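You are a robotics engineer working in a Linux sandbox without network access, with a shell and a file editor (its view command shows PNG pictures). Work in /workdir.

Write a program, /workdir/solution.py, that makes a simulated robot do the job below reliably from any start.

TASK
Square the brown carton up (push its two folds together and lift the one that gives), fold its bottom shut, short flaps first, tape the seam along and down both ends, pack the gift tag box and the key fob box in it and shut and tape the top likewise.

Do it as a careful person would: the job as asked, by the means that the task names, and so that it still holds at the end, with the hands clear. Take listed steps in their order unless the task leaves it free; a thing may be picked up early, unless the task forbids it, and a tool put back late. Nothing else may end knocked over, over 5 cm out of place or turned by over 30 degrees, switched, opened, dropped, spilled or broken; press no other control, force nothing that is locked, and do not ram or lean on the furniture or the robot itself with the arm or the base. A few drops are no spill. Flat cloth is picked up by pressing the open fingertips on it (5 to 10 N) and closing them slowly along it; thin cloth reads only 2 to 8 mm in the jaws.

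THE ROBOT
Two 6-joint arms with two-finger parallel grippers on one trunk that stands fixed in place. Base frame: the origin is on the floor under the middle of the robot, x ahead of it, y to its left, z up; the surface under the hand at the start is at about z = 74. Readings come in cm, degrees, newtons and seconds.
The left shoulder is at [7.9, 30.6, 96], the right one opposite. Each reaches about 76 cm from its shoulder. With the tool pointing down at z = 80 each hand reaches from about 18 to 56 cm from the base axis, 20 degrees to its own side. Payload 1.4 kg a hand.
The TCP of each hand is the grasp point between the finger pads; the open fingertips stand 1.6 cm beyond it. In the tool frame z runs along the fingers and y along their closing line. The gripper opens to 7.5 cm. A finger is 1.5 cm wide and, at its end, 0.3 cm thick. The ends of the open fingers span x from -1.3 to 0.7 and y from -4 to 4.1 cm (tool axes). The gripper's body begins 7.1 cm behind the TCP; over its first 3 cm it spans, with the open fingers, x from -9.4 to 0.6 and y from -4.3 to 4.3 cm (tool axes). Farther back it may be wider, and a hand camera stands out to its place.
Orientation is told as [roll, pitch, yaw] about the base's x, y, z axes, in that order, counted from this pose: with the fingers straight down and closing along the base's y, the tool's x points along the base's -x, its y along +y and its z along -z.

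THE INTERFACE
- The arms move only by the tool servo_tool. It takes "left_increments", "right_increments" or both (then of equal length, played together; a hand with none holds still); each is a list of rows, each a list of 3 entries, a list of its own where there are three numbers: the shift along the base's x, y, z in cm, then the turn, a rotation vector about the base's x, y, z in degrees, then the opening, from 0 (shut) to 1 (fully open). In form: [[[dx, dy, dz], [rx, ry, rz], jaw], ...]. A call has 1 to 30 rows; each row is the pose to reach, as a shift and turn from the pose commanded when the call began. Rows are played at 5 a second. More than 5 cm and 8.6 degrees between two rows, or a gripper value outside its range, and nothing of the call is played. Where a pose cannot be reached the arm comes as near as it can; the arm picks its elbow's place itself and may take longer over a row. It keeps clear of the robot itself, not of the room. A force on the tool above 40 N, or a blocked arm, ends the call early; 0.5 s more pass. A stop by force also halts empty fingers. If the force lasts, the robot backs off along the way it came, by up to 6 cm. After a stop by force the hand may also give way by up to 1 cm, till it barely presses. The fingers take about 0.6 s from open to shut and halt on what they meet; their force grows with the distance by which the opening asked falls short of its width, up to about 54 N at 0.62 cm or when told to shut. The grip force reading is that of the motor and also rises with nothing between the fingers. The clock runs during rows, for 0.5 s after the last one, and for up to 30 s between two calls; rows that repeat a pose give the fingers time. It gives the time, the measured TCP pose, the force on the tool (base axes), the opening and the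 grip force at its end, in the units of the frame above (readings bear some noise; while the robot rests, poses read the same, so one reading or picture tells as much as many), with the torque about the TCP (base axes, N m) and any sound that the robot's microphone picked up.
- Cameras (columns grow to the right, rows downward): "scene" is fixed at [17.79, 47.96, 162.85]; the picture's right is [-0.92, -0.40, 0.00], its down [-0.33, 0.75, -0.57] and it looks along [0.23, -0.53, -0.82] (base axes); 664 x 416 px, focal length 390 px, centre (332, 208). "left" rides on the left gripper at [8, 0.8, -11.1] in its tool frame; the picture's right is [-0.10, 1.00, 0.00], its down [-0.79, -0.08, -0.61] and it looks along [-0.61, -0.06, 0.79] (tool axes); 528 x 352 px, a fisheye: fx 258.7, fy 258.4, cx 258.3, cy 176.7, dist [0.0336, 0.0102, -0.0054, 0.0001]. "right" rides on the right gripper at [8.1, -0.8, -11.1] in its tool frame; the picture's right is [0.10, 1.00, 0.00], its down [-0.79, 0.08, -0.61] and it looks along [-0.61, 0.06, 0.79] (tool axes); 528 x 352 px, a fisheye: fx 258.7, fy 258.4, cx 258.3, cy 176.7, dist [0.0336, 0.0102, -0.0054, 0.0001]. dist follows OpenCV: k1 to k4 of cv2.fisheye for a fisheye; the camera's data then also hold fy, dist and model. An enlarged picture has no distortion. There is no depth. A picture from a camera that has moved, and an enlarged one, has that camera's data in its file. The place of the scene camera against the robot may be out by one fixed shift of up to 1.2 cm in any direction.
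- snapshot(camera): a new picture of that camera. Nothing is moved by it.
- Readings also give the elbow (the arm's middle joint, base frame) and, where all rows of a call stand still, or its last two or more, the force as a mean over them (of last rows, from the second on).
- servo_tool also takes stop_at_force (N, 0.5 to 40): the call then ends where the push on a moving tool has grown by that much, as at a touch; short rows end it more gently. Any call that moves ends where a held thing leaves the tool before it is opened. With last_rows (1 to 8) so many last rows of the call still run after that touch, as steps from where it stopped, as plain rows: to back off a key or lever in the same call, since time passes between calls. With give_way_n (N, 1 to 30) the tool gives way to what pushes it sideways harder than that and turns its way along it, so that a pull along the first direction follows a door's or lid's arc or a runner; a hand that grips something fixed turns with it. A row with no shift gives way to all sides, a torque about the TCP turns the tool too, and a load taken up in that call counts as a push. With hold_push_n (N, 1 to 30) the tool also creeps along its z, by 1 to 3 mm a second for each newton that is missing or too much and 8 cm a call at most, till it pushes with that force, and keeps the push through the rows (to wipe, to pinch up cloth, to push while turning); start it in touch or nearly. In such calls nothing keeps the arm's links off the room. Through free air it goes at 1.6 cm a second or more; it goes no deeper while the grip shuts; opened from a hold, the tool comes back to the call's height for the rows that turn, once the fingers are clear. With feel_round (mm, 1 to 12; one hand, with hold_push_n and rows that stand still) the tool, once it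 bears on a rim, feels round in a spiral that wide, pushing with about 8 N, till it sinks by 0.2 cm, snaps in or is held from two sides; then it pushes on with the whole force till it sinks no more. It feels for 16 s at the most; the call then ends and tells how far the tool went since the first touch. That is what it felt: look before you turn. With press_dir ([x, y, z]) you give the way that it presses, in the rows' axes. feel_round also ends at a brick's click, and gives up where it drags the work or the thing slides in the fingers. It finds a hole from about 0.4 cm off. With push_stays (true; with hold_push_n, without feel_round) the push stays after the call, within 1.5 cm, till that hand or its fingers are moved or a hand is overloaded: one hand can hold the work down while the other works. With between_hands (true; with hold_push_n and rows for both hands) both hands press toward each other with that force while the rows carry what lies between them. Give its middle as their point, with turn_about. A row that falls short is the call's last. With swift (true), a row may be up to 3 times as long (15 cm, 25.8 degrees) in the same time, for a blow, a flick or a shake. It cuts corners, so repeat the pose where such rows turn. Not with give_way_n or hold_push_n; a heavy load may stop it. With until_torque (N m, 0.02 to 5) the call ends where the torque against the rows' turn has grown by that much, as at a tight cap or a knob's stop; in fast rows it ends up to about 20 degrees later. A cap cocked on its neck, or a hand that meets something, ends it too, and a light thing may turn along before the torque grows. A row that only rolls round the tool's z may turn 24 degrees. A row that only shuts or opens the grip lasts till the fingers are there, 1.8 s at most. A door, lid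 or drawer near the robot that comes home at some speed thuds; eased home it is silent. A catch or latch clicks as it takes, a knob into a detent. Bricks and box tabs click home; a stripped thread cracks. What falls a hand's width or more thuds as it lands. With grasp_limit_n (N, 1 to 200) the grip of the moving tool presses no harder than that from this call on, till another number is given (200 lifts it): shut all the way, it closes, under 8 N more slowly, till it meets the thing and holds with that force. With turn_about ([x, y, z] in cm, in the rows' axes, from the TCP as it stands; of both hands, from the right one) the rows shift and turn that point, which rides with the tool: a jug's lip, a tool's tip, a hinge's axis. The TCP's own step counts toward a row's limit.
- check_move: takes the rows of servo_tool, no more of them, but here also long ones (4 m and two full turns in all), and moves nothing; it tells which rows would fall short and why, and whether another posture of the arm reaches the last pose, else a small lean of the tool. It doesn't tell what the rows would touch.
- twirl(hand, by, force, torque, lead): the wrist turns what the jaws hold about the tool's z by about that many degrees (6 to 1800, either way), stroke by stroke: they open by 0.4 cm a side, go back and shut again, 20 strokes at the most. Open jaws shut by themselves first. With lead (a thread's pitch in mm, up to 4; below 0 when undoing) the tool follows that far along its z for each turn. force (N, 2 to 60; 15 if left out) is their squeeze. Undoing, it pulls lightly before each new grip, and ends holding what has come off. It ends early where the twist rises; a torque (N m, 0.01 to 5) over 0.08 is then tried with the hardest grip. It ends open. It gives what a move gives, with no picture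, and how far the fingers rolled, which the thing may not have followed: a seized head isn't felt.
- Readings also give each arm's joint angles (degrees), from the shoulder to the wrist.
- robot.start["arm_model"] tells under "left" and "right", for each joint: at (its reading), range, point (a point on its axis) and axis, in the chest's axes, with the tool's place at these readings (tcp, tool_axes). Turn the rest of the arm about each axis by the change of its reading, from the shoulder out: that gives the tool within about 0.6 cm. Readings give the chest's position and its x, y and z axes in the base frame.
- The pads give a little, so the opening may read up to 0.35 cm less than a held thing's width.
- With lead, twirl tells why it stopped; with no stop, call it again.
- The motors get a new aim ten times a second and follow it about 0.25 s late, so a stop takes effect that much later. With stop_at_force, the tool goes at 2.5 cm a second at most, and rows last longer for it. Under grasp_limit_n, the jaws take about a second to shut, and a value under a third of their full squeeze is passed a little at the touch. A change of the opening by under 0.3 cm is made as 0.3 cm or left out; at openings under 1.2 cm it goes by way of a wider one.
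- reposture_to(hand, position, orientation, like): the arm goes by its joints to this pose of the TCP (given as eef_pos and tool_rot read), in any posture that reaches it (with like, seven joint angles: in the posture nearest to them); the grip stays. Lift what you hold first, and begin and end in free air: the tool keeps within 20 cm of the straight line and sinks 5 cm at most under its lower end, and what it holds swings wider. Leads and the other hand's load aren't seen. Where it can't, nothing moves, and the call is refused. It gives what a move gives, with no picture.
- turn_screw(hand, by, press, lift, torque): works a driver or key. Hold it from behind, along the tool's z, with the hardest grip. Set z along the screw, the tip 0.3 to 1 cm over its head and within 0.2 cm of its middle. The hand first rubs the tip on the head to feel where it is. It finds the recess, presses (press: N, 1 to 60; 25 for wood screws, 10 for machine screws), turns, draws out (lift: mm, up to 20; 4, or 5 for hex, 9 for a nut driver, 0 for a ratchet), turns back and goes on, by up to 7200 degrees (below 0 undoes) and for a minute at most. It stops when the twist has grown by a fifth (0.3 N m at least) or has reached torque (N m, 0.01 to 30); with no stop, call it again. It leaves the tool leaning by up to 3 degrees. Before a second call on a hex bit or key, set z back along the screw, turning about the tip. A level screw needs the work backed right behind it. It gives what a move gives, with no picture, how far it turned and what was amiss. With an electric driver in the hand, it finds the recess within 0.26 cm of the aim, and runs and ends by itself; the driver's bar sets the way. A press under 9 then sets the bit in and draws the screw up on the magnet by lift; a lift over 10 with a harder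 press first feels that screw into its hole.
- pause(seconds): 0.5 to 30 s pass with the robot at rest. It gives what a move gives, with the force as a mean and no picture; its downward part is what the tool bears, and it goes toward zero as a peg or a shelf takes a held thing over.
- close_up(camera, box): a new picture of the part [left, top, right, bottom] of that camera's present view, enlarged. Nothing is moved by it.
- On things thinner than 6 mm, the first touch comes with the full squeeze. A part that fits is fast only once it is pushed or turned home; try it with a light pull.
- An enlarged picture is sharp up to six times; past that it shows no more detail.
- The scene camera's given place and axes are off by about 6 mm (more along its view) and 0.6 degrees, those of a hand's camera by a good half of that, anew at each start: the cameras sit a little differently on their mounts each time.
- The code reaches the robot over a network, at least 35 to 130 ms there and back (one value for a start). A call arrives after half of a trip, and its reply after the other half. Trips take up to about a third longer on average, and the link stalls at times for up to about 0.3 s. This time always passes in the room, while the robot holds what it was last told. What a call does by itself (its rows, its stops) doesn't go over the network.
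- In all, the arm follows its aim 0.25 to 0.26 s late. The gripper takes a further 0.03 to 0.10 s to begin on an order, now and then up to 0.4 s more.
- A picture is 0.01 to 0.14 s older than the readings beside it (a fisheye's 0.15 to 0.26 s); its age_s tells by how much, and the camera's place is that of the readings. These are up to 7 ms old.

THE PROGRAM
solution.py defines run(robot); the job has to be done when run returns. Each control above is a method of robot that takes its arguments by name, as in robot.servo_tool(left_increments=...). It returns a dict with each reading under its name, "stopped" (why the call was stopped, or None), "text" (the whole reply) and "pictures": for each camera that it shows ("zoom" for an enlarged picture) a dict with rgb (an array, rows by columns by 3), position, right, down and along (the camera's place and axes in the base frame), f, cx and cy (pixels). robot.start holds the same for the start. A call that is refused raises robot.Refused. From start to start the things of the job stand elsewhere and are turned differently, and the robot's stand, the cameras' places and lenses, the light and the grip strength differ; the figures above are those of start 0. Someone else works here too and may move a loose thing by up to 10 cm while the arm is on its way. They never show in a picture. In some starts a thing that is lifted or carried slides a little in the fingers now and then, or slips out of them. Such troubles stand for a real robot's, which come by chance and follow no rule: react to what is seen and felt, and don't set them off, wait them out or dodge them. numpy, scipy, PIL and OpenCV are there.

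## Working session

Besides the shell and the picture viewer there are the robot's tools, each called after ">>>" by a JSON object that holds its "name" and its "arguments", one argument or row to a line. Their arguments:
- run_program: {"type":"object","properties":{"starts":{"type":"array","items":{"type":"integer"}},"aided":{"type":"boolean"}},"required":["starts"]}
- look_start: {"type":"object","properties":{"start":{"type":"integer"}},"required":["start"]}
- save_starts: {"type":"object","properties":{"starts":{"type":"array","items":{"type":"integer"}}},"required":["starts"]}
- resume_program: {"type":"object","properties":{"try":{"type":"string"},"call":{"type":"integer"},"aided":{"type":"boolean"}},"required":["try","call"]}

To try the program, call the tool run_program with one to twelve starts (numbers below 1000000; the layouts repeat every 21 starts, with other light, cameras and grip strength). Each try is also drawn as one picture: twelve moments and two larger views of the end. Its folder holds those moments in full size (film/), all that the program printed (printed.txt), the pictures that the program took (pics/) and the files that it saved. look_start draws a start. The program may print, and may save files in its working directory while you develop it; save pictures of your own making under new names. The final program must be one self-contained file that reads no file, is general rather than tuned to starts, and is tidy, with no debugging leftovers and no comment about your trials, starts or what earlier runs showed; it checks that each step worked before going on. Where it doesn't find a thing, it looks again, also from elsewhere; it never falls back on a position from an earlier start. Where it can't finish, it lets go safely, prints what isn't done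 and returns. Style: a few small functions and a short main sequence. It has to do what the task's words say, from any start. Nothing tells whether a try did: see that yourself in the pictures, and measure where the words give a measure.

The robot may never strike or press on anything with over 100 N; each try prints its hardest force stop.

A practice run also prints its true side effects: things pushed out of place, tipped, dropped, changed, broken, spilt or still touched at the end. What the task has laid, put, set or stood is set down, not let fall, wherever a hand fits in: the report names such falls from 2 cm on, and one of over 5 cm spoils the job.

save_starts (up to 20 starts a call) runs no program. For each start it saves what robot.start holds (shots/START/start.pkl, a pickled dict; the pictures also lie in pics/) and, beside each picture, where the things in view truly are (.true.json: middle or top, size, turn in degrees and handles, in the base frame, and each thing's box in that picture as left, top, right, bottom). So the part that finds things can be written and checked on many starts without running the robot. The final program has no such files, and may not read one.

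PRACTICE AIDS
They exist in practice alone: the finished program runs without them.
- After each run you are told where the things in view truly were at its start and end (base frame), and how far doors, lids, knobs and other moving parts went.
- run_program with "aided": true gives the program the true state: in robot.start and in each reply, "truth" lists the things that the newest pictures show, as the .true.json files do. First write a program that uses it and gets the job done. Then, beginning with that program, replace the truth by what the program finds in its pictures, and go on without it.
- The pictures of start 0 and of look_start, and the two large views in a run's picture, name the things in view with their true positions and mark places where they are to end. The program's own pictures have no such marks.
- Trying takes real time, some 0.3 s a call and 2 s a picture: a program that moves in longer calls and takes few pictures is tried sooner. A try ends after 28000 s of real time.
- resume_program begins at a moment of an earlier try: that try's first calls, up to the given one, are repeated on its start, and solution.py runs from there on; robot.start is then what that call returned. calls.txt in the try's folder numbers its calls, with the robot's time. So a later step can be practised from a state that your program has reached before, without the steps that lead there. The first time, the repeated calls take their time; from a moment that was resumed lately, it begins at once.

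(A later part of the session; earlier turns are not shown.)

```bash
cd /workdir && cat prog/a_model.py
```

```text
"""Squares up a flat carton, shuts and tapes its bottom, packs two boxes in it, shuts and tapes its top.

Lengths are in cm, angles in degrees and forces in N, in the robot's base frame. Things are found by
fitting their outlines to the pictures of the two hand cameras. The joints are soft, so a push is
made by commanding the joint deflection that goes with it, and it is felt the same way.
"""
from collections import namedtuple
from contextlib import contextmanager, suppress
from functools import cached_property
from itertools import islice, product

import cv2
import numpy as np
from scipy.ndimage import map_coordinates
from scipy.optimize import least_squares
from scipy.spatial.distance import cdist
from scipy.spatial.transform import Rotation

X, Y, Z = np.eye(3)
NONE = np.zeros(3)
DOWN = np.diag([-1.0, 1.0, -1.0])
TABLE = 74.0


class Failed(Exception):
    """A step didn't work out."""


def check(condition, trouble):
    if not condition:
        raise Failed(trouble)


# ---------------------------------------------------------------- geometry

def vec(*values):
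    return np.array(values, float)


def length(v):
    return np.linalg.norm(v, axis=-1)


def unit(v):
    return v / max(length(v), 1e-9)


def sin(degrees):
    return np.sin(np.radians(degrees))


def cos(degrees):
    return np.cos(np.radians(degrees))


def bearing(v):
    return np.degrees(np.arctan2(v[1], v[0]))


def wrap(angle, near=0.0, period=360):
    return near + (angle - near + period / 2) % period - period / 2


def rot(axis, degrees):
    """Rotation about a unit axis; an array of angles gives a stack of matrices."""
    a = np.asarray(degrees, float)[..., None, None]
    K = np.array([[0, -axis[2], axis[1]], [axis[2], 0, -axis[0]], [-axis[1], axis[0], 0]])
    return np.eye(3) + sin(a) * K + (1 - cos(a)) * (K @ K)


def to_rotvec(R):
    return Rotation.from_matrix(R).as_rotvec(degrees=True)


def from_rotvec(v):
    return Rotation.from_rotvec(v, degrees=True).as_matrix()


def aim(azimuth, tilt, roll=0.0):
    """Tool axes: tilted from straight down toward an azimuth, then rolled about the fingers."""
    return rot(Z, azimuth) @ rot(Y, -tilt) @ DOWN @ rot(Z, roll)


class Frame:
    """A level frame at a pose (x, y, azimuth) and a height over the table; U is at the azimuth, V left of it."""

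    def __init__(self, pose, height=0.0):
        self.origin, self.azimuth, self.axes = vec(*pose[:2], TABLE + height), pose[2], rot(Z, pose[2])
        self.U, self.V = self.axes.T[:2]

    def __call__(self, u, v, z):
        return self.origin + self.axes @ vec(u, v, z)

    def of(self, point):
        return (point - self.origin) @ self.axes


def between(start, end):
    """Poses along the straight way from one to the other."""
    return np.linspace(start, end, int(length((vec(*end) - start) / vec(3, 3, 10))) + 2)


def near(pose, goal, distance, angle):
    return length(pose[:2] - goal[:2]) < distance and abs(wrap(pose[2] - goal[2], period=180)) < angle


class Solid(namedtuple("Solid", "centre axes half round", defaults=[False])):
    """A cuboid, or a disc about its third axis."""
    CUBE = np.array(list(product((-1, 1), repeat=3)))
    DISC = np.array([(cos(a), sin(a), z) for a in range(0, 360, 20) for z in (-1, 1)])

    def moved(self, R, shift):
        return self._replace(centre=R @ self.centre + shift, axes=R @ self.axes)

    def corners(self):
        return self.centre + ((self.DISC if self.round else self.CUBE) * self.half) @ self.axes.T

    def surface(self):
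        grid = np.array(list(product(*(np.linspace(-1, 1, int(half / 2) + 2) for half in self.half))))
        return self.corners() if self.round else self.centre + (grid * self.half) @ self.axes.T

    def distance(self, points):
        local = np.abs((points - self.centre) @ self.axes)
        if self.round:
            local[..., :2] = np.hypot(local[..., :1], local[..., 1:2]) * vec(1, 0)
        out = local - self.half
        return length(np.maximum(out, 0)) + np.minimum(out.max(-1), 0)


def block(low, high):
    return Solid((vec(*low) + high) / 2, np.eye(3), (vec(*high) - low) / 2)


# ---------------------------------------------------------------- the arms' build

LIMITS = np.array([[-148, 148], [-88, 118], [34, 175], [-88, 88], [-88, 88], [-118, 118]])
STIFFNESS = np.radians(vec(80, 80, 80, 10, 10, 10)) * 100  # N cm per degree
FRICTION = vec(50, 60, 50, 8, 8, 6)  # N cm
UPPER_ARM, FOREARM, WRIST, HAND = vec(0, 0, 26.4), vec(24.5, 0, 6), vec(7.4, 0, 0), vec(4.4, 0, 16.63)
TIP = vec(-0.3, 0, 1.6)
OPENING = 7.5


def forward(base, q):
    """Tool position and axes, and the points and axes of the six joints, for one or many postures."""
    q = np.moveaxis(q, -1, 0)
    swivel = rot(Z, q[0])
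    upper, fore, wrist = (swivel @ rot(Y, a) for a in (q[1], q[1] + q[2] - 90, q[1] + q[2] + q[3] - 90))
    R = wrist @ rot(Z, -q[4]) @ rot(X, q[5]) @ rot(Y, 90)
    chain = base + np.cumsum([swivel @ NONE, swivel @ X * 2, upper @ UPPER_ARM, fore @ FOREARM, wrist @ WRIST,
                              R @ NONE], axis=0)
    axes = [swivel @ Z, upper @ Y, upper @ Y, upper @ Y, -wrist @ Z, R @ Z]
    return chain[5] + R @ HAND, R, chain, np.array(axes)


def inverse(base, p, R):
    """Joint angles for a tool pose; beyond the arm's length the elbow comes out stretched, past its limit."""
    wrist = p - R @ HAND - base
    swivel = bearing(wrist)
    R, wrist = rot(Z, -swivel) @ R, rot(Z, -swivel) @ wrist
    sideways = -np.degrees(np.arcsin(np.clip(R[1, 2], -1, 1)))
    pitch = np.degrees(np.arctan2(-R[2, 2], R[0, 2]))
    roll = bearing(((rot(Y, pitch) @ rot(Z, -sideways)).T @ R[:, 1])[1:])
    x, _, z = wrist - rot(Y, pitch) @ WRIST - 2 * X
    a, b, d = length(UPPER_ARM), length(FOREARM), np.hypot(x, z)
    at_shoulder, at_elbow = np.degrees(np.arccos(np.clip([(a * a + d * d - b * b) / (2 * a * d),
                                                          (a * a + b * b - d * d) / (2 * a * b)], -1, 1)))
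    lift, elbow = bearing((z, x)) - at_shoulder, 180 - at_elbow + bearing(FOREARM[::2])
    return vec(swivel, lift, elbow, wrap(pitch - lift - elbow + 90), sideways, roll)


def margin(q):
    return np.minimum(q - LIMITS[:, 0], LIMITS[:, 1] - q).min()


def levers(base, q, point):
    """Joint torques per newton at a point that moves with the hand."""
    _, _, chain, axes = forward(base, q)
    return np.cross(axes, point - chain)


def hand_parts(jaw):
    """Surface points of the two fingers, the body, the motor and the camera, in the tool frame."""
    profile = [(1.6, -0.7, .25), (0.4, -1.7, .4), (-0.8, -2.8, .6), (-2, -3.8, 1), (-3.4, -5, 1.6),
               (-4.7, -7, 2.2), (-5.6, -9.5, 2.6)]
    finger = np.array([(x, jaw * OPENING / 2 + y, z) for z, back, thick in profile
                       for x in np.linspace(back, .65, int(1.8 - back / 2.5) + 1) for y in (0, thick)])
    body = [(x, y, z) for x in np.linspace(-9.5, .6, 5) for y in (-4.3, 0, 4.3) for z in (-7, -9.4)]
    motor = [(-4.4 + 3.5 * cos(a), 3.5 * sin(a), z) for a in range(0, 360, 60) for z in (-12, -16, -20)]
    camera = list(product((6.9, 10.1), (-1.9, 1.9), (-10.9, -14.1))) + [(x, 0, -12) for x in (1, 3, 5)]
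    return [finger, finger * vec(1, -1, 1), np.array(body), np.array(motor), np.array(camera)]


# ---------------------------------------------------------------- the things

CARD = 0.35
HALF_LENGTH, HALF_WIDTH, HALF_HEIGHT, FLAP = 11.0, 7.5, 5.05, 7.6
STANCES = {"standing": np.eye(3), "lying": np.column_stack([X, Z, -Y]), "on end": rot(Y, 90)}
ROLLER = vec(23.55, -3.35, 2.9)  # from the table under the middle of the tape gun's handle
ROOM = [block((-50, -200, 0), (200, 200, TABLE)), block((-15, -43, 0), (15, 43, 89)),
        block((-9, -3.5, 0), (-2, 3.5, 170)), block((69, -90, 0), (200, 60, 78)),
        block((74, -60, 0), (200, 20, 104))]


class Shape(namedtuple("Shape", "solids")):
    """A form that doesn't bend."""

    def bent(self, amounts):
        return self


class Form(namedtuple("Form", "stance shear far near short below", defaults=[0, 0, 0, 0])):
    """The carton's shape: its corner angle, and how far its two long flaps, its short flaps and the flaps
    of its other end are folded in. Its length lies at its azimuth."""

    def bent(self, amounts):
        """The form with its first four angles changed, each in units of how much it tends to vary."""
        play = 0 if self == FLAT else vec(10, 0, 0, 0) if self.stance == "lying" else vec(2, 10, 10, 10)
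        return Form(self.stance, *(self[1:5] + play * amounts), self.below)

    @cached_property
    def solids(self):
        slant = vec(cos(self.shear), sin(self.shear), 0)
        walls = [(-slant * HALF_WIDTH, X, HALF_LENGTH, HALF_HEIGHT, self.far),
                 (slant * HALF_WIDTH, -X, HALF_LENGTH, HALF_HEIGHT, self.near),
                 (X * HALF_LENGTH, slant, HALF_WIDTH, HALF_HEIGHT - CARD, self.short),
                 (-X * HALF_LENGTH, -slant, HALF_WIDTH, HALF_HEIGHT - CARD, self.short)]
        cards = []
        for middle, along, width, height, above in walls:
            inward = vec(-along[1], along[0], 0)
            middle = middle - inward * CARD / 2
            cards.append(Solid(middle, np.column_stack([along, Z, inward]), vec(width, height, CARD / 2)))
            for up, fold in ((Z, above), (-Z, self.below)):
                out, face = up * cos(fold) + inward * sin(fold), inward * cos(fold) - up * sin(fold)
                cards.append(Solid(middle + up * height + out * FLAP / 2, np.column_stack([along, out, face]),
                                   vec(width - .3, FLAP / 2, CARD / 2)))
        cards = [card.moved(STANCES[self.stance], 0) for card in cards]
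        lowest = min(card.centre[2] - np.abs(card.axes[2]) @ card.half for card in cards)
        cards = [card.moved(np.eye(3), -Z * lowest) for card in cards]
        if self == FLAT:  # only its upper layer shows, and the tips of the long flaps under it
            return cards[3:6] + cards[9:] + [card._replace(half=card.half - 2 * X) for card in cards[1:3]]
        return cards


FLAT = Form("lying", 2)


class Thing:
    """Something on the table: its colour, its shape and where it is believed to be."""
    coloured, doubted = slice(None), NONE

    def __init__(self, name, colour, form, pose):
        self.name, self.colour, self.form, self.pose = name, colour, form, vec(*pose)

    def solids(self, pose=None, form=None):
        frame = Frame(self.pose if pose is None else pose)
        return [solid.moved(frame.axes, frame.origin) for solid in (form or self.form).solids]

    def middle(self):
        return np.mean([solid.centre for solid in self.solids()[self.coloured]], axis=0)


class Box(Thing):
    """A small box, with its length at its azimuth. Grasps are tool poses in its own frame."""
    weight, squeeze, period, jaw, skews = 2.4, 28, 180, 1.0, (0, -14, 14)

    def __init__(self, name, colour, size, pose):
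        self.width, self.height, self.balance = size[1], size[2], Z * size[2] / 2
        self.grasps = [(self.balance + Z * 1.5 - rot(Z, way) @ X * sin(tilt) * 2, aim(way, tilt))
                       for tilt in (30, 15, 45, 0, 60, -15, -30, -45) for way in (0, 180)]
        super().__init__(name, colour, Shape([Solid(self.balance, np.eye(3), vec(*size) / 2 - .1)]), pose)


class Gun(Thing):
    """The tape gun as it lies, with its handle at its azimuth: handle, hub, roll, roller and side plate."""
    weight, squeeze, period, width, jaw, balance, coloured = 4.3, 200, 360, 2.2, .7, vec(11, 1.2, 2.9), slice(2)
    grasps, skews = [(vec(3, 0, 2.4), aim(0, tilt)) for tilt in (30, 20, 40, 10, 50)], (0,)

    def __init__(self, name, colour, pose):
        solids = [block((-6, -1, 1.2), (7, 1, 4.6)), Solid(vec(13.05, 2.5, 5.2), np.eye(3), vec(3.8, 3.8, .3), True),
                  Solid(vec(13.05, 2.5, 2.9), np.eye(3), vec(5.45, 5.45, 2.4), True),
                  Solid(ROLLER, np.eye(3), vec(1.2, 1.2, 2.9), True), block((7, -4, 0), (23.5, 1, .5))]
        super().__init__(name, colour, Shape(solids), pose)
        self.home = self.pose
```

```bash
cd /workdir && cat prog/c_see.py; cat dev/hook.py; cat b.sh lg.sh sm.sh rs.sh
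```

```text
# ---------------------------------------------------------------- seeing

LENS, PICTURE = np.array([[260, 0, 400], [0, 260, 260], [0, 0, 1.0]]), (800, 360)
CAMERA, SIGHT = vec(8, 0, -11.1), vec(-sin(16), 0, cos(16))  # in the tool frame; the sight line clears the fingers

Colour = namedtuple("Colour", "hue span faint full tint")  # faint and full are saturations; the tint marks edges
COLOURS = {"brown": Colour(32, 11, .2, .27, X - Z), "green": Colour(155, 42, .22, .36, Y - X),
           "red": Colour(-8, 22, .2, .55, X - Y), "blue": Colour(215, 12, .36, .46, Z - X)}
ERROR_SIZES = np.repeat([.7, 2.5, .3, .25, .4], 3)
Edges = namedtuple("Edges", "view weights pixels normals sizes sought")
Fit = namedtuple("Fit", "count share overlap pose form")


def camera_axes(picture):
    return from_rotvec(to_rotvec(np.column_stack([picture[axis] for axis in ("right", "down", "along")])))


def sample(image, pixels, order=1):
    return map_coordinates(image, [pixels[..., 1], pixels[..., 0]], order=order)


def cover(outlines):
    mask = np.zeros(PICTURE[::-1], np.uint8)
    for pixels in outlines:
        cv2.fillConvexPoly(mask, cv2.convexHull(np.int32(pixels * 8)), 1, shift=3)
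    return mask


def colour_cast(rgb, free):
    """The logarithm of the colour that the nearly grey pixels have."""
    plain, cast = np.log(rgb[(free > 0) & (rgb.max(2) < 250) & (rgb.min(2) > 50)][::9]), np.zeros(3)
    for spread in (.5, .25, .15):
        grey = plain[np.ptp(plain - cast, axis=1) < spread]
        cast = grey.mean(0) if len(grey) > 200 else cast
    return cast - cast.mean()


def evidence(hsv, colour):
    """How much each pixel speaks for the colour, from -1 to 1; all but brown things carry pale labels."""
    depth = np.clip((hsv[..., 1] - colour.faint) / (colour.full - colour.faint), -1, 1)
    own = np.where(np.abs(wrap(hsv[..., 0] - colour.hue)) < colour.span, depth, -1)
    if colour is not COLOURS["brown"]:
        patches = cv2.findContours(np.uint8(own > .1), cv2.RETR_EXTERNAL, cv2.CHAIN_APPROX_SIMPLE)[0]
        own = np.maximum(own, np.where(cover(patches), .3, -1))
    return own


class View:
    """A hand camera's picture with the lens's bending taken out and the robot's own parts blanked."""

    def __init__(self, arm, picture):
        self.arm, self.q = arm, arm.read()
        lens = np.array([[picture["f"], 0, picture["cx"] - .5], [0, picture["fy"], picture["cy"] - .5], [0, 0, 1]])
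        maps = cv2.fisheye.initUndistortRectifyMap(lens, vec(*picture["dist"]), np.eye(3), LENS, PICTURE, cv2.CV_32F)
        rgb = cv2.remap(cv2.GaussianBlur(np.float32(picture["rgb"]), (0, 0), .6), *maps, cv2.INTER_LINEAR)
        (p, R), (centres, radii) = arm.pose(), arm.other.spheres(arm.other.joints()[None], arm.other.jaw)
        parts = [p + part @ R.T for part in hand_parts(arm.gap() / OPENING)[:2]]
        parts += [centre + Solid.CUBE * (radius + 1.5) for centre, radius in zip(centres[0], radii)]
        blank = cover(self.project(part) for part in parts if self.local(part)[:, 2].min() > 1) | (rgb.max(2) < 4)
        self.free = 1 - cv2.dilate(blank, np.ones((11, 11)))
        arm.casts.append(colour_cast(rgb, self.free))
        self.rgb = np.float32(rgb / np.exp(np.median(arm.casts, axis=0)))
        hsv = cv2.cvtColor(self.rgb, cv2.COLOR_RGB2HSV)
        self.evidence = {name: evidence(hsv, colour) * self.free for name, colour in COLOURS.items()}
        self.tint = {name: self.rgb @ np.float32(colour.tint) for name, colour in COLOURS.items()}

    def local(self, points, errors=None):
        errors = self.arm.errors if errors is None else errors
        (p, R, _, _), (place, axes) = forward(self.arm.base(errors), self.q + errors[:6]), self.arm.mount
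        return (points - p - R @ (place + errors[9:12])) @ (R @ from_rotvec(errors[12:]) @ axes)

    def project(self, points, errors=None):
        seen = self.local(points, errors) @ LENS.T
        return seen[..., :2] / np.maximum(seen[..., 2:], 1)


def shown(thing, pose=None, form=None):
    return thing.solids(pose, form)[thing.coloured]


def corners_of(solids):
    return np.vstack([solid.corners() for solid in solids])


def outline(view, solids):
    """Points along the silhouette, as weights of the corners, with their pixels and outward normals."""
    corners = corners_of(solids)
    pixels, picks, local = view.project(corners), np.eye(len(corners)), view.local(corners)
    hulls, weights, normals, first = [], [], [], 0
    for solid in solids:
        own = first + np.arange(len(solid.corners()))
        first += len(own)
        if solid.half[2] < CARD:  # a card's cut edges are dark: only its nearer face shows its colour
            own = min(own[::2], own[1::2], key=lambda face: length(local[face].mean(0)))
        hulls.append(own[cv2.convexHull(np.float32(pixels[own]), returnPoints=False)[:, 0]])
        for a, b in zip(hulls[-1], np.roll(hulls[-1], -1)):
            count = min(int(length(pixels[b] - pixels[a]) / 5 + .5), 30)
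            shares = (np.arange(count)[:, None] + .5) / max(count, 1)
            weights.append(picks[a] * (1 - shares) + picks[b] * shares)
            normals.append(np.tile(unit(pixels[b] - pixels[a])[::-1] * vec(1, -1), (count, 1)))
    weights, normals = np.vstack(weights), np.vstack(normals)
    body, pixels = cover(pixels[hull] for hull in hulls), view.project(weights @ corners)
    outside = np.max([sample(body, pixels + normals * reach, 0) for reach in (3, 7)], axis=0)
    seen = sample(view.free, pixels, 0) * sample(body, pixels - 3 * normals, 0) > outside
    return weights[seen], pixels[seen], normals[seen]


def match(view, colour, solids, window):
    """Where the picture has the colour's edge, within a window across the silhouette that widens nearby."""
    weights, pixels, normals = outline(view, solids)
    sizes = np.clip(30 / view.local(weights @ corners_of(solids))[:, 2], 1, 2)
    steps = np.arange(-2 * window - 3, 2 * window + 3.1, .5)

    def across(image, shift, order=1):
        return sample(image, pixels[:, None] + normals[:, None] * (steps + shift)[:, None], order)
    tint = view.tint[colour]
    drop = across(tint, -1.5) - across(tint, 1.5)
    likely = drop * (across(tint, 3) < .6 * across(tint, -3)) * (across(view.evidence[colour], -3, 0) > 0)
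    likely *= across(view.free, 3, 0) * (np.abs(steps) <= window * sizes[:, None])
    peak = likely.max(1, keepdims=True)
    crest = np.maximum(drop - .6 * peak, 1e-9) * (np.abs(steps - steps[likely.argmax(1), None]) < 3)
    pixels, found = pixels + normals * (crest @ steps / crest.sum(1))[:, None], peak[:, 0] > 4
    return Edges(view, weights[found], pixels[found], normals[found], sizes[found], len(pixels))


def misfit(edges, corners, errors=None):
    return ((edges.view.project(edges.weights @ corners, errors) - edges.pixels) * edges.normals).sum(1) / edges.sizes


def overlap(thing, views, pose=None, form=None):
    """How many pixels within the thing's silhouette have its colour, less those that haven't."""
    solids = shown(thing, pose, form)
    return sum((view.evidence[thing.colour] * cover(view.project(s.corners()) for s in solids)).sum() for view in views)


def rough_poses(thing, form, views, spans):
    """The likeliest poses on a grid about the believed one: those where most of the thing has its colour."""
    solids = shown(thing, NONE, form)
    inner = np.vstack([s.centre + (s.corners() - s.centre) * share for s in solids for share in (.8, .4)])
    inner = inner[np.random.default_rng(0).permutation(len(inner))[:64]]
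    grid = [np.arange(-(span // step), span // step + 1) * step for span, step in zip(spans, (1.2, 1.2, 7))]
    offsets = np.array(list(product(*grid)))
    poses = thing.pose + offsets
    points = inner @ rot(Z, -poses[:, 2]) + (poses * vec(1, 1, 0))[:, None]
    score = sum(sample(view.evidence[thing.colour], view.project(points), 0).sum(1) for view in views)
    score = score - length(offsets / spans)
    for _ in range(4):
        best = poses[score.argmax()]
        yield best
        score[length((poses - best) / vec(4, 4, 25)) < 1] = -np.inf


def refine(thing, form, views, start):
    """Fits the pose, and how the form is bent, to the edges in the pictures."""
    def misfits(x):
        corners = corners_of(shown(thing, x[:3], form.bent(x[3:])))
        return np.concatenate([misfit(e, corners) for e in edges])

    def residuals(x):
        tamed = np.arctan(misfits(x) * 2 / window) * window / 2
        return np.r_[tamed * 3 / np.sqrt(len(tamed) + 15), (x - prior) / sizes]
    x = prior = np.r_[start, 0, 0, 0, 0]
    sizes = vec(1, 1, 3, 1, 1, 1, 1)
    for window in (16, 10, 6, 4):
        edges = [match(view, thing.colour, shown(thing, x[:3], form.bent(x[3:])), window) for view in views]
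        x = least_squares(residuals, x, x_scale=sizes, max_nfev=6).x
    count, pose, form = (np.abs(misfits(x)) < 2.5).sum(), x[:3], form.bent(x[3:])
    return Fit(count, count / max(sum(e.sought for e in edges), 1), overlap(thing, views, pose, form), pose, form)


def worth(fit):
    return fit.overlap * (1 + fit.share)


def best_fit(thing, form, views, spans):
    fits = [refine(thing, form, views, thing.pose)]
    for pose in rough_poses(thing, form, views, spans):
        if not any(near(pose, fit.pose, 2, 8) and fit.share > .5 for fit in fits):
            fits.append(refine(thing, form, views, pose))
        if max(fits, key=worth).share > .7:
            break
    return max(fits, key=worth)


def recognise(thing, views, forms=(), spans=(11, 11, 35)):
    """Updates the thing's pose, and which of the forms it has, and tells whether the pictures show it."""
    fit = max((best_fit(thing, form, views, spans) for form in forms or [thing.form]), key=worth)
    found = fit.count >= 15 and fit.share >= .45 and fit.overlap > 0
    if found:
        thing.pose, thing.form = fit.pose, fit.form
    return found


def viewpoints(arm, thing):
    """Free postures from which the hand's camera has the thing above the fingers."""
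    target, goals = thing.middle(), []
    distances = (38, 46) if target[2] > TABLE + 6 else (27, 35, 45)
    for azimuth, steep, distance, roll in product(range(-120, 121, 15), (10, 25, 40, 55), distances, (-30, 0, 30)):
        R = aim(azimuth, steep - 16, roll)
        goals.append(Goal(target - R @ (SIGHT * distance + CAMERA), R, 1.0))
    options = [(inverse(arm.base(), goal.p, goal.R), goal) for goal in goals]
    options = [(q, goal) for q, goal in options if margin(q) > 8 and q[2] > 55]
    free = arm.clearance(np.array([q for q, _ in options]), 1.0) > 4.5 if options else []
    return [option for option, ok in zip(options, free) if ok]


def survey(arm, thing):
    """Pictures of the thing: from the nearest place, then from postures that differ as much as they can."""
    taken = []
    while options := viewpoints(arm, thing):
        q, goal = (max(options, key=lambda option: length(option[0] - taken).min()) if taken else
                   min(options, key=lambda option: length(option[0] - arm.joints())))
        taken.append(q)
        arm.travel(goal)
        yield arm.look()


def find(thing, arms, forms=(), spans=(11, 11, 35)):
    """Looks for the thing about its believed place; if it isn't there, looks again, more widely and from elsewhere."""
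    surveys, views, found = [survey(arm, thing) for arm in arms], [], False
    for wider in (1, 1.4, 1.8):
        pose, views = thing.pose, views[-len(arms):] + [view for pictures in surveys for view in islice(pictures, 1)]
        if views and recognise(thing, views, forms, vec(*spans) * wider):
            found = True
            if near(thing.pose, pose, 5, 30):
                break
    check(found, f"the {thing.name} isn't to be seen")


def confirm(thing, arms):
    """Looks from where the hands are, just before they touch the thing: it may have been moved.
    This close view is overruled where better ones have since found the thing in the same place."""
    pose, form, doubted = thing.pose, thing.form, thing.doubted
    if not (recognise(thing, [arm.look() for arm in arms]) and near(thing.pose, pose, 1.8, 8)):
        thing.pose, thing.form, thing.doubted = pose, form, pose
        check(near(doubted, pose, 1.5, 5), f"the {thing.name} may have been moved")


def calibrate(rig, count):
    """Fits the errors of both arms and their cameras, and the flat carton's pose, to many pictures of it."""
    def residuals(x):
        corners, errors = corners_of(shown(carton, x[:3])), dict(zip(rig.arms, x[3:].reshape(2, -1)))
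        return np.concatenate([misfit(e, corners, errors[e.view.arm]) * .4 for e in edges] + [x[3:] / sizes[3:]])
    carton, views, sizes = rig.carton, [], np.r_[1, 1, 2, ERROR_SIZES, ERROR_SIZES]
    for arm in rig.arms:
        arm.other.travel(arm.other.home)
        views += [arm.other.look(), *islice(survey(arm, carton), count)]
    poses = [next(rough_poses(carton, FLAT, [view], (11, 11, 21))) for view in views]
    for window in (20, 16, 8, 4, 3):
        edges = [match(view, carton.colour, shown(carton, pose), window) for view, pose in zip(views, poses)]
        x = least_squares(residuals, np.r_[carton.pose, rig.left.errors, rig.right.errors], loss="soft_l1",
                          f_scale=window / 10, x_scale=sizes, max_nfev=8).x
        carton.pose, (rig.left.errors, rig.right.errors) = x[:3], x[3:].reshape(2, -1)
        poses = [carton.pose] * len(views)
    return (np.abs(residuals(x)[:-30]) < .6).sum() / max(sum(e.sought for e in edges), 1)


# ================= dev hook
import sys, pickle, zlib
np.set_printoptions(precision=1, suppress=True, linewidth=200)
D = dict(n=0, seen={}, shots=[], states={}, last={}, theta=2, recs=[], rig=None, t=0, fit=None)
NAMES = {"F": "brown carton", "R": "brown carton right wall", "B": "brown carton back wall", "L": "brown carton left wall"}
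for _s, _n in (("F", "front"), ("R", "right"), ("B", "back"), ("L", "left")):
    NAMES[_s + "BF"], NAMES[_s + "TF"] = f"brown carton {_n} bottom flap", f"brown carton {_n} top flap"
def panels(theta, flaps):
    u, w, n = np.eye(3); s = u * cos(theta) + n * sin(theta); L = -11 * u + n * CARD / 2; out = []
    for name, a, e, ln, hh, inward in (("F", L, u, 22, 5.05, n), ("R", L + 22 * u, s, 15, 4.7, np.cross(s, w)), ("B", L + 15 * s, u, 22, 5.05, -n), ("L", L, s, 15, 4.7, -np.cross(s, w))):
        mid = a + e * ln / 2 - inward * CARD / 2; out.append((name, mid))
        for end, sg in (("B", -1), ("T", 1)):
            f = flaps.get(name + end + "F", 0); out.append((name + end + "F", mid + sg * w * hh + (sg * w * cos(f) + inward * sin(f)) * 3.8))
    return out
def true_carton(S=None):
    S = S or D["seen"]; now = lambda k: S[NAMES[k]]["now"]
    th = [now(k) if k != "B" else 180 - now(k) for k in "LRB" if NAMES[k] in S]
    theta = D["theta"] = th[0] if th else D["theta"]
    flaps = {k: now(k) for k in NAMES if len(k) == 3 and NAMES[k] in S}
    B = panels(theta, flaps); mid = np.mean([b[1] for b in B if len(b[0]) == 1], 0)
    M = np.array([b[1] - mid for b in B if NAMES[b[0]] in S]); P = np.array([S[NAMES[b[0]]]["centre"] for b in B if NAMES[b[0]] in S])
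    if len(P) < 3: return None
    A = Rotation.align_vectors(P - P.mean(0), M - M.mean(0))[0].as_matrix()
    return P.mean(0) - A @ M.mean(0), A, theta, flaps
def true_pose(thing):
    S = D["seen"]
    if thing.colour == "brown":
        t = true_carton()
        if t is None: return None, ""
        c, A, th, fl = t; up = np.abs(A[2]).argmax()
        return vec(*c[:2], bearing(A[:, 1 if up == 0 else 0])), f"z{c[2]:.1f} tilt{np.degrees(np.arccos(min(1,abs(A[2, up])))):.0f} th{th:.0f} " + " ".join(f"{k[:2]}{v:.0f}" for k, v in fl.items() if abs(v) > 3)
    t = S.get({"tape gun": "blue tape gun"}.get(thing.name, thing.name))
    if t is None: return None, ""
    return (vec(*t["handles"][0][:2], t["yaw"]), "") if thing.colour == "blue" else (vec(*t["centre"][:2], t["yaw"] + 90), f"z{t['centre'][2]:.1f}")
def where(k=2):
    f, N = sys._getframe(1), []
    while f:
        if f.f_code.co_name[0] not in "<_" and f.f_code.co_name != "print" and f.f_code.co_name not in ("call", "play", "move", "both", "roll", "run", "go", "where", "log", "recognise", "tell"): N.append(f.f_code.co_name)
        if f.f_code.co_name == "run": break
        f = f.f_back
    return "<".join(N[:k])
LOG, _print, MAX_TROUBLE = open("log.txt", "w"), print, 4
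def log(*a): _print(f"[{D['n']} {D['t']:.0f}s]", *a, file=LOG, flush=True)
def print(*a):
    log(*a); _print(f"[{D['n']}]", *a); D["troubles"] = D.get("troubles", 0) + (a[0] == "Trouble:")
    if D["troubles"] > MAX_TROUBLE: raise Abort
class Abort(BaseException): pass
def tell(thing, tag=""):
    p, info = true_pose(thing)
    if p is None: return log(tag, thing.name, thing.pose, "no truth")
    e = thing.pose - p; e[2] = wrap(e[2], period=180)
    log(tag, thing.name.split()[1], thing.pose, "err", e, info)
def state(rig):
    return dict(arms=[(a.errors, a.order, a.give, a.jaw, a.mount, a.held and a.held.name, a.grasp) for a in rig.arms], casts=[list(a.casts) for a in rig.arms], n=D["n"], extra={k: v for k, v in vars(rig).items() if isinstance(v, (int, float, np.ndarray, bool))},
                things={t.name: (t.pose.copy(), tuple(t.form) if isinstance(t.form, Form) else None, t in rig.things, getattr(t, "home", None)) for t in (rig.carton, rig.tags, rig.fobs, rig.gun)})
def restore(rig, S):
    T = {t.name: t for t in rig.things}; D["n"] = S["n"]; vars(rig).update(S.get("extra", {}))
    for a, s in zip(rig.arms, S["arms"]): a.errors, a.order, a.give, a.jaw, a.mount, held, a.grasp = s; a.held = T.get(held)
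    for a, c in zip(rig.arms, S.get("casts", ())): a.casts = c
    for name, (pose, form, there, home) in S["things"].items():
        t = T[name]; t.pose = pose; t.home = home
        if form: t.form = Form(*form)
        if not there: rig.things.remove(t)
class _Robot:
    def __init__(s, r): s.r, s.start, s.Refused = r, r.start, r.Refused
    def __getattr__(s, name):
        def _f(**k):
            rig = D["rig"]
            if rig: D["states"][D["n"]] = pickle.dumps(state(rig))
            D["n"] += 1
            try: r = getattr(s.r, name)(**k)
            except s.Refused as e: log("REFUSED", where(), e); raise
            D["t"] = r.get("t", D["t"])
            if r.get("truth"): D["seen"] = {t["name"]: t for t in r["truth"]}
            if r.get("stopped"): log("STOP", where(), r["stopped"])
            for l in r["text"].splitlines():
                if l.startswith("heard:") or "out of reach" in l: log(where(), l[:150])
            if rig:
                for t in (rig.tags, rig.fobs, rig.gun):
                    p = true_pose(t)[0]
                    if p is not None:
                        if t.name in D["last"] and length(p[:2] - D["last"][t.name][:2]) > 1.5 and t not in (rig.left.held, rig.right.held): log("MOVED", t.name, D["last"][t.name], p, where())
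                        D["last"][t.name] = p
            if name == "snapshot" and k["camera"] != "scene":
                D["shots"].append((k["camera"], r["pictures"][k["camera"]], {**{a: b for a, b in rig.reading.items() if a not in ("pictures", "truth")}, "errors": (rig.left.errors.copy(), rig.right.errors.copy()), "seen": D["seen"], "n": D["n"]}))
            return r
        return _f
_look, _recognise, _best_fit, _calibrate, _run, _move = Arm.look, recognise, best_fit, calibrate, run, Rig.move
def look(arm):
    v = _look(arm); v.index = len(D["shots"]) - 1; return v
Arm.look = look
def best_fit(*a):
    f = _best_fit(*a); D["fit"].append(f); return f
def recognise(thing, views, forms=(), *a, **k):
    D["fit"] = []; before = thing.pose.copy(); D["recs"].append((D["n"], thing.name, before, [tuple(f) for f in forms or [thing.form] if isinstance(f, Form)], [v.index for v in views], a, k, where()))
    ok = _recognise(thing, views, forms, *a, **k); f = max(D["fit"], key=worth)
    tell(thing, f"{'' if ok else 'NOT FOUND '}{where()} #{len(D['recs']) - 1} {f.count}/{f.share:.2f} d{length((thing.pose - before)[:2]):.1f} " + (f.form[0][:2] + ",".join(f"{x:.0f}" for x in f.form[1:5]) if isinstance(f.form, Form) and f.form != FLAT else ""))
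    return ok
def calibrate(rig, count):
    s = _calibrate(rig, count); tell(rig.carton, f"calib {s:.2f} L{rig.left.errors[:9]} R{rig.right.errors[:9]}"); return s
def move(rig, ways, *a, **k):
    _move(rig, ways, *a, **k); w = where(1)
    if w == "run_tape" and rig.right in ways:
        C, a = seam(rig.carton), rig.right; p, R = a.pose(); G = R @ a.grasp[1].T; r = held_frame(a)(*ROLLER)
        log("  roller", C.of(r), "push", a.push(r, [(p + G @ (rig.gun.balance - a.grasp[0]), -Z * rig.gun.weight)]) @ C.axes, "axis", np.degrees(G[:, 2] @ C.axes)[::2], "slope %.0f" % np.degrees(np.arctan2(-G[2, 0], -G[:, 0] @ C.U)), "slack %.0f" % a.slack(ways[a]), true_pose(rig.carton)[0], true_pose(rig.carton)[1][:14])
    elif any(x in w for x in VERBOSE):
        t = true_pose(rig.carton)
        log(" ", w, *[f"{arm.name[0]} miss{arm.pose()[0] - g[-1].p}" for arm, g in ways.items()], t[0], t[1])
Rig.move = move
VERBOSE = ("slide", "push_folds", "tumble", "centre", "short", "crease", "drag", "shut_flaps", "run_tape", "lower_in")
RESUME, ONLY = None, None
class _Rig(Rig):
    def __init__(s, robot):
        if RESUME and not robot.start.get("pictures", {}).keys() >= {"left", "right"}:
            robot.start = {**robot.start, "pictures": {h: dict(position=NONE, right=X, down=Y, along=Z) for h in ("left", "right")}}
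        super().__init__(robot); D["rig"] = s
        if RESUME: restore(s, pickle.loads(RESUME))
Rig = _Rig
def run(robot):
    r = _Robot(robot); D["seen"] = {t["name"]: t for t in robot.start.get("truth", [])}
    if ONLY: STEPS[:] = ONLY
    STEPS[:] = [(n, (lambda rig, n=n, f=f: (log("=====", n), f(rig)))) for n, f in STEPS]
    try: _run(r)
    except Abort: pass
    finally:
        pickle.dump((robot.start, D["shots"], D["seen"], D["recs"]), open("data.pkl", "wb")); pickle.dump(D["states"], open("states.pkl", "wb"))
#!/bin/bash
# b.sh [hook.py ...] : solution.py = prog/*.py + hooks
cd /workdir; cat prog/*.py > solution.py
for f in "$@"; do cat "$f" >> solution.py; done
python3 -m pyflakes solution.py 2>/dev/null; python3 -c "compile(open('solution.py').read(),'s','exec')"
#!/bin/bash
# lg.sh RUN [from-call] [to-call] [width]
cd /workdir; awk -v a=${2:-0} -v b=${3:-9999} '{n=substr($1,2)+0; if(n>=a&&n<=b) print}' runs/$1/log.txt | sed 's/ tilt0//; s/  */ /g; s/\[ /[/g; s/ \]/]/g; s/ carton \[/ [/' | cut -c1-${4:-190}
#!/bin/bash
# sm.sh RUN : the notable lines of a log
cd /workdir; ./lg.sh $1 0 9999 ${2:-170} | grep -E "=====|Trouble|NOT FOUND|STOP|REFUSED|MOVED|calib|find<(square|turn_to|fold_flaps|tape_shut|place|lay_out)|heard: [^r]|heard: .*[^p]$|Done|Not done|out of reach" | grep -v "find<tape_shut.* gun"
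#!/bin/bash
# rs.sh RUN CALL 'python: ONLY = ...' : build for resume_program
cd /workdir; python3 - "$@" > tmp/_resume.py <<'P'
import sys,pickle
S=pickle.load(open(f'runs/{sys.argv[1]}/states.pkl','rb')); n=int(sys.argv[2])
a,b=pickle.loads(S[n-1]),pickle.loads(S.get(n,S[n-1])); b['n']=n
b['arms']=[(y[0],x[1],x[2],x[3],*y[4:]) for x,y in zip(a['arms'],b['arms'])]
print('RESUME =',repr(pickle.dumps(b))); print(sys.argv[3])
P
./b.sh dev/hook.py tmp/_resume.py
```

```bash
cd /workdir && ./lg.sh 107_start62 300 380 230; sed -n 320,332p runs/107_start62/calls.txt | cut -c1-400; ls runs/107_start62
```

```text
[300 541s] drag_by_flap l miss[-0. -0. 0.1] [44.6 -2.5 -17.7] z86.7 th87 FB43 RB96 BB44 LB95
[308 549s] find<fold_flaps #30 272/0.84 d0.7 st89,57,44,97 [44.9 -1.5 161.] err [0. 0.4 0.1] z86.6 th87 FB43 RB96 BB46 LB95
[308 549s] ===== taping the bottom
[311 552s] confirm<shut_flaps #31 130/0.86 d0.2 st88,47,44,96 [45.1 -1.6 160.7] err [0.3 0.4 -0.1] z86.6 th87 FB43 RB96 BB46 LB95
[312 559s] shut_flaps l miss[-0.5 0.1 -0.3] [44.9 -1.7 -19.2] z86.6 th87 FB90 RB96 BB90 LB95
[315 561s] find<shut_flaps #32 133/0.92 d0.2 st88,90,90,96 [45. -1.4 160.6] err [0.2 0.4 -0.2] z86.6 th87 FB90 RB96 BB90 LB95
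[318 566s] confirm<take #33 94/0.88 d0.5 gun [47.1 -46.6 -101.2] err [-0. -0.6 0.8] 
[323 583s] run_tape<tape_shut heard: rip, rip
[323 583s] roller [-12.1 0.2 -0.3] push [5.8 0.1 0.1] axis [0.3 0.2] slope 88 slack 23 [44.8 -1.7 -19.2] z86.6 th
[324 590s] run_tape<tape_shut heard: rip
[325 590s] roller [-10. 0. 1.2] push [0.1 0.3 -6.] axis [0.2 0.2] slope 87 slack 27 [44.8 -1.7 -19.2] z86.6 th
[326 592s] run_tape<tape_shut heard: rip
[326 592s] roller [-7.6 0.1 1.2] push [0.6 -0.1 -5.9] axis [0.8 0.2] slope 86 slack 35 [44.8 -1.7 -19.3] z86.6 th
[327 595s] run_tape<tape_shut left hand out of reach, approached as far as the arm can: row 9 (row 9: the arm would meet the other arm; short by 1.1 cm and 2.0 degrees)
[327 595s] Trouble: left hand out of reach, approached as far as the arm can: row 9 (row 9: the arm would meet the other arm; short by 1.1 cm and 2.0 degrees)
[328 600s] travel<let_go heard: snap
[335 610s] find<tape_shut #34 88/0.93 d0.1 gun [47. -46.7 -100.] err [-0.1 -0.6 1.] 
[341 617s] find<tape_shut #35 286/0.71 d0.8 st89,89,90,97 [44.8 -0.6 159.7] err [0.4 0. -0.5] z86.6 th87 FB90 RB96 BB90 LB95
[344 620s] confirm<shut_flaps #36 115/0.92 d0.3 st88,89,89,97 [44.8 -0.2 160.1] err [0.4 0.4 -0.] z86.6 th87 FB90 RB96 BB90 LB95
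[345 627s] shut_flaps l miss[-1.9 0.7 -0.5] [44.6 0. -20.] z86.6 th87 FB90 RB96 BB90 BT4 LB95
[348 629s] find<shut_flaps #37 110/0.71 d0.4 st87,89,90,98 [45.1 0. 160.9] err [0.4 -0. 0.9] z86.6 th87 FB90 RB96 BB90 BT3 LB95
[351 634s] confirm<take #38 98/0.88 d0.2 gun [47.2 -46.6 -99.8] err [0.1 -0.5 1.2] 
[356 656s] run_tape<tape_shut heard: rip, rip
[356 656s] roller [-11.9 0.4 -0.6] push [5.7 -0.9 0.6] axis [0.3 0.9] slope 89 slack 24 [44.6 0. -20.1] z86.6 th
[357 663s] run_tape<tape_shut heard: rip
[358 663s] roller [-9.9 0.3 1.1] push [0.1 -0.1 -6.2] axis [0.2 0.4] slope 87 slack 28 [44.6 0. -20.] z86.6 th
[359 665s] run_tape<tape_shut heard: rip
[359 665s] roller [-7.4 0.2 1.1] push [0.6 -0.2 -5.9] axis [0.6 0.2] slope 86 slack 35 [44.6 0. -20.] z86.6 th
[360 668s] run_tape<tape_shut left hand out of reach, approached as far as the arm can: row 9 (row 9: the arm would meet the other arm; short by 0.8 cm and 1.0 degrees)
[360 668s] Trouble: left hand out of reach, approached as far as the arm can: row 9 (row 9: the arm would meet the other arm; short by 0.8 cm and 1.0 degrees)
[361 674s] travel<let_go heard: snap
[368 684s] find<tape_shut #39 88/0.92 d0.1 gun [47.1 -46.6 -98.7] err [-0.1 -0.5 0.3] 
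[374 692s] find<tape_shut #40 274/0.68 d0.7 st88,90,90,97 [45.3 0.6 158.8] err [0.4 0.1 0.] z86.6 th87 FB90 RB96 BB90 LB95
[377 696s] confirm<shut_flaps #41 104/0.90 d0.3 st88,90,89,97 [45.3 1. 159.] err [0.4 0.4 0.2] z86.6 th87 FB90 RB96 BB90 LB95
[378 702s] shut_flaps l miss[-0.6 0.3 -1.] [45.3 1.2 -21.3] z86.6 th87 FB90 RB96 BB90 BT5 LB95
320 570.3 s servo_tool
321 572.3 s servo_tool
322 576.5 s servo_tool
323 582.9 s servo_tool
324 589.5 s servo_tool
325 590.3 s servo_tool
326 592.4 s servo_tool
327 594.8 s servo_tool
328 599.5 s servo_tool
329 602.1 s servo_tool
330 603.9 s servo_tool
331 605.3 s servo_tool
332 607.1 s servo_tool
calls.txt
data.pkl
film
film.png
log.txt
pics
printed.txt
solution.py
states.pkl
```

```bash
cd /workdir && ./sm.sh 107_start24; cat dev/marg.py; cat tmp/t6.py; cat dry2.sh
```

```text
[0 0s] ===== finding the things
[34 41s] calib 0.93 L[0.3 1.1 0.7 -0.4 -0.4 -3.8 0. 0.1 0.] R[-0. -0.6 0.3 2.6 2.3 3.6 -0. -0.1 0.4] [50.5 -14. -77.5] err [0.2 -0.2 -1.2] z74.6 th2 
[46 58s] ===== making room
[88 136s] find<lay_out #9 249/0.93 d2.0 [41.5 -7.6 -77.2] err [0.2 0.1 -1.1] z74.6 th2 
[131 204s] calib 0.88 L[-0. 0.7 -0. 1. -0.5 -5.2 0. 0.3 -0.] R[0.2 -0.3 0.4 2.1 2.2 2.8 -0. -0.3 -0.1] [41.1 -7.4 -76.] err [-0.2 0.2 0.] z74.6 th2 
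[148 240s] ===== squaring the carton up
[162 266s] find<lay_out #14 239/0.96 d0.9 [40.4 -7.6 -90.8] err [-0.3 0.1 -0.3] z74.6 th2 
[190 326s] find<square_up #16 172/0.55 d1.1 ly83,0,0,0 [40.4 -0.8 -91.5] err [-0.2 -0.4 0.1] z81.9 th89 
[190 326s] ===== folding the bottom shut
[206 360s] find<turn_to #18 249/0.82 d0.3 st87,-2,-0,-4 [42.3 -0.8 91.9] err [-0.1 0.4 -0.4] z86.6 th88 
[219 385s] find<fold_flaps #20 113/0.90 d0.7 st88,-3,1,98 [42.3 -0.5 92.7] err [-0.1 0.4 0.5] z86.6 th88 RB108 LB95
[239 424s] find<fold_flaps #22 253/0.80 d0.5 st88,44,-1,98 [51.6 -20. 98.2] err [0. -0.2 0.6] z86.6 th87 RB95 BB44 LB95
[259 461s] find<fold_flaps #24 285/0.88 d0.8 st88,59,45,98 [44.7 -1.6 161.4] err [0. 0.2 -0.] z86.6 th87 FB43 RB95 BB46 LB95
[259 461s] ===== taping the bottom
[290 557s] run_tape<tape_shut heard: snap
[303 579s] find<tape_shut #29 308/0.86 d0.4 st88,90,88,98 [44.7 -1.8 161.9] err [0.1 -0.1 0.5] z86.6 th87 FB90 RB95 BB90 LB95
[303 579s] ===== packing the boxes
[316 601s] find<turn_to #31 353/0.88 d0.1 st88,86,86,98 [45.3 -1.9 179.9] err [-0.1 0. 0.3] z86.6 th87 FB90 RB95 BB90 LB95
[332 629s] find<turn_to #33 249/0.79 d0.5 on90,88,89,98 [43.6 -1.6 179.9] err [-0.1 0.2 -0.7] z85.4 tilt3 th87 FB90 RB94 BB90 LB94
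[348 657s] find<turn_to #35 249/0.78 d0.1 st93,-1,-1,-0 [44.6 -2.1 177.9] err [-0.2 0. 0.4] z79.2 th87 FB90 BB90 LB92
[379 707s] find<place_carton #40 253/0.82 d0.8 st93,-1,-2,-0 [42.7 -1.8 90.7] err [0. 0.1 0.] z79.2 th87 FB90 BB90 LB92
[425 797s] ===== folding the top shut
[438 822s] find<fold_flaps #49 151/0.95 d0.2 st92,-2,4,98 [42.5 -1.2 90.] err [-0.1 0.4 -0.1] z79.2 th87 FB90 RT96 BB90 LB90 LT98
[447 842s] MOVED gift tag box [43.1 -8.6 180.] [51.2 -26.4 185.] drag_by_flap<fold_flaps
[447 842s] MOVED key fob box [42.3 -1.5 -2.] [49.9 -19.4 3.] drag_by_flap<fold_flaps
[458 862s] find<fold_flaps #51 296/0.82 d1.3 st92,42,2,98 [50.6 -20.4 96.2] err [-0.1 -0.3 0.8] z79.2 th87 FB90 RB92 RT96 BB90 BT44 LB90 LT84
[470 890s] MOVED gift tag box [52.8 -26.4 185.] [51.4 -4.7 250.] drag_by_flap<fold_flaps
[470 890s] MOVED key fob box [51.1 -19.5 3.] [44.5 -3.2 67.] drag_by_flap<fold_flaps
[478 899s] find<fold_flaps #53 289/0.89 d0.5 st92,42,45,98 [44.8 -2.5 159.6] err [-0. 0.1 -0.2] z79.2 th89 FB90 FT43 RT96 BB90 BT43 LB90 LT87
[478 899s] ===== taping the top
[509 997s] run_tape<tape_shut heard: snap
[522 1020s] find<tape_shut #58 352/0.88 d0.1 st91,89,89,97 [44.6 -2.5 159.1] err [-0.1 0.1 -0.4] z79.2 th89 FB90 FT90 RT95 BB90 BT90 LB90 LT90
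[537 1053s] Done.
"""Margins of a primitive without playing it."""
exec(open('/workdir/dev/lib.py').read())
REC=[]
def note(rig,ways):
    f=sys._getframe(2)
    while f.f_code.co_name in('move','both','roll','go','<lambda>'): f=f.f_back
    for stage in zip(*ways.values()):
        for arm,g in zip(ways,stage):
            arm.order,arm.give=arm.solve(g); arm.jaw=arm.jaw if g.jaw is None else g.jaw
        C=[];r=dict(m=(99,''),stand=99,sh=99)
        for arm in rig.arms:
            q=arm.order; h,b=arm.held,arm.errors; arm.held=None; arm.errors=b*0
            c,rad=arm.spheres(q[None],arm.jaw); arm.held,arm.errors=h,b; C.append((c[0],rad))
            if arm in ways:
                r['m']=min(r['m'],(margin(q),arm.name[0]+str(np.minimum(q-LIMITS[:,0],LIMITS[:,1]-q).argmin()+1)))
                r['stand']=min(r['stand'],min((s.distance(c[0])-rad)[rad==0].min() for s in ROOM[1:3])); r['sh']=min(r['sh'],length(c[0]-arm.shoulder)[rad==0].min())
        (a,ra),(b,rb)=C; r['apart']=(cdist(a,b)-ra[:,None]-rb).min(); r['at']=f'{f.f_code.co_name}:{f.f_lineno}'; REC.append(r)
Rig.move=lambda rig,ways,**k: note(rig,ways)
Arm.travel=lambda arm,g: note(arm.rig,{arm:[g]})
Arm.grip=lambda arm,jaw,f=0: setattr(arm,'jaw',jaw)
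Arm.read=lambda arm: arm.order+arm.give if hasattr(arm,'give') else inverse(arm.shoulder,*arm.home[:2])
Rig.call=lambda *a,**k: None
def check(*a): pass
def confirm(*a): pass
_m=Mock(globals(),13)
def fresh(seed=0):
    rig=Rig(_m); rng=np.random.default_rng(seed)
    if seed:
        for arm in rig.arms: arm.errors[:6]=np.r_[rng.normal(0,.6,3),rng.choice([-1,1])*rng.uniform(1,4.5),rng.normal(0,1.2),rng.normal(0,2.5)]
    return rig,rng
def trial(label,fn,pose,form,n=8,jit=(.7,.7,2.5)):
    R=[]
    for seed in range(n):
        rig,rng=fresh(seed); REC.clear(); rig.carton.pose=vec(*pose)+(rng.normal(0,1,3)*jit if seed else 0); rig.carton.form=form; fn(rig)
        R.append([min((r[k],r['at']) for r in REC) for k in ('m','apart','stand','sh')])
    w=[min(x) for x in zip(*R)]
    print(f"{label} {pose} margin {R[0][0][0][0]:.1f}/{w[0][0][0]:.1f} {w[0][0][1]}@{w[0][1].split(':')[1]}",*[f"{k} {a[0]:.1f}/{b[0]:.1f}@{b[1].split(':')[1]}" for k,a,b in zip(('apart','stand','sh'),R[0][1:],w[1:])])
exec(open('/workdir/dev/marg.py').read())
Arm.tip=lambda arm: (lambda p,R,*_: p+R@TIP)(*forward(arm.base(),arm.order+arm.give+arm.errors[:6]))
Arm.pose=lambda arm: forward(arm.base(),arm.order+arm.give+arm.errors[:6])[:2]
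def boxes(rig): rig.fobs.pose,rig.tags.pose,rig.gun.pose=vec(60.5,21.5,-12),vec(61,12.5,-12),GUN_REST
def tb(rig):
    boxes(rig); q=QUARTERS[rig.carton.form.stance]; W={a:tumbling(a,q) for a in rig.arms}; tumble(rig,W)
    if not rig.left.errors.any(): print('   room',[a.room(w,q.jaw,rig.carton).min().round(1) for a,w in W.items()])
def ce(rig):
    boxes(rig); q=QUARTERS[rig.carton.form.stance]; m=Rig.move
    def mv(r,W,**k):
        if not rig.left.errors.any(): print('   room',[(a.room(w,q.jaw,rig.carton).min().round(1),'tilt',np.degrees(np.arccos(-w[2].R[2,2])).round(),w[2].R[:,1].round(1)) for a,w in W.items()])
        m(r,W,**k)
    Rig.move=mv; centre(rig,q); Rig.move=m
for y in (-2.5,-6):
  for x in (38.5,40,41.5):
    trial('lying',tb,(x,y,-91),Form('lying',75),8,(.3,.5,1.5))
trial('flip1',tb,(45.2,-2,180),Form('standing',90,90,90,98),8,(.5,.5,2))
trial('flip2',tb,(43.4,-2,180),Form('on end',90,90,90,98),8,(.5,.5,2))
trial('centre1',ce,(45.2,-2.2,163),Form('standing',90,90,90,98),6,(.7,.7,3))
trial('centre0',ce,(40,-10,-80),Form('lying',80),6,(.7,.7,3))
trial('centre0',ce,(48,2,-95),Form('lying',80),6,(.7,.7,3))
#!/bin/bash
cd /workdir; (python3 dev/dry.py "$1" "$3" $4 > tmp/d1.txt 2>&1 &  python3 dev/dry.py "$2" "$3" $4 > tmp/d2.txt 2>&1; wait); cat tmp/d1.txt tmp/d2.txt | cut -c1-200
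```

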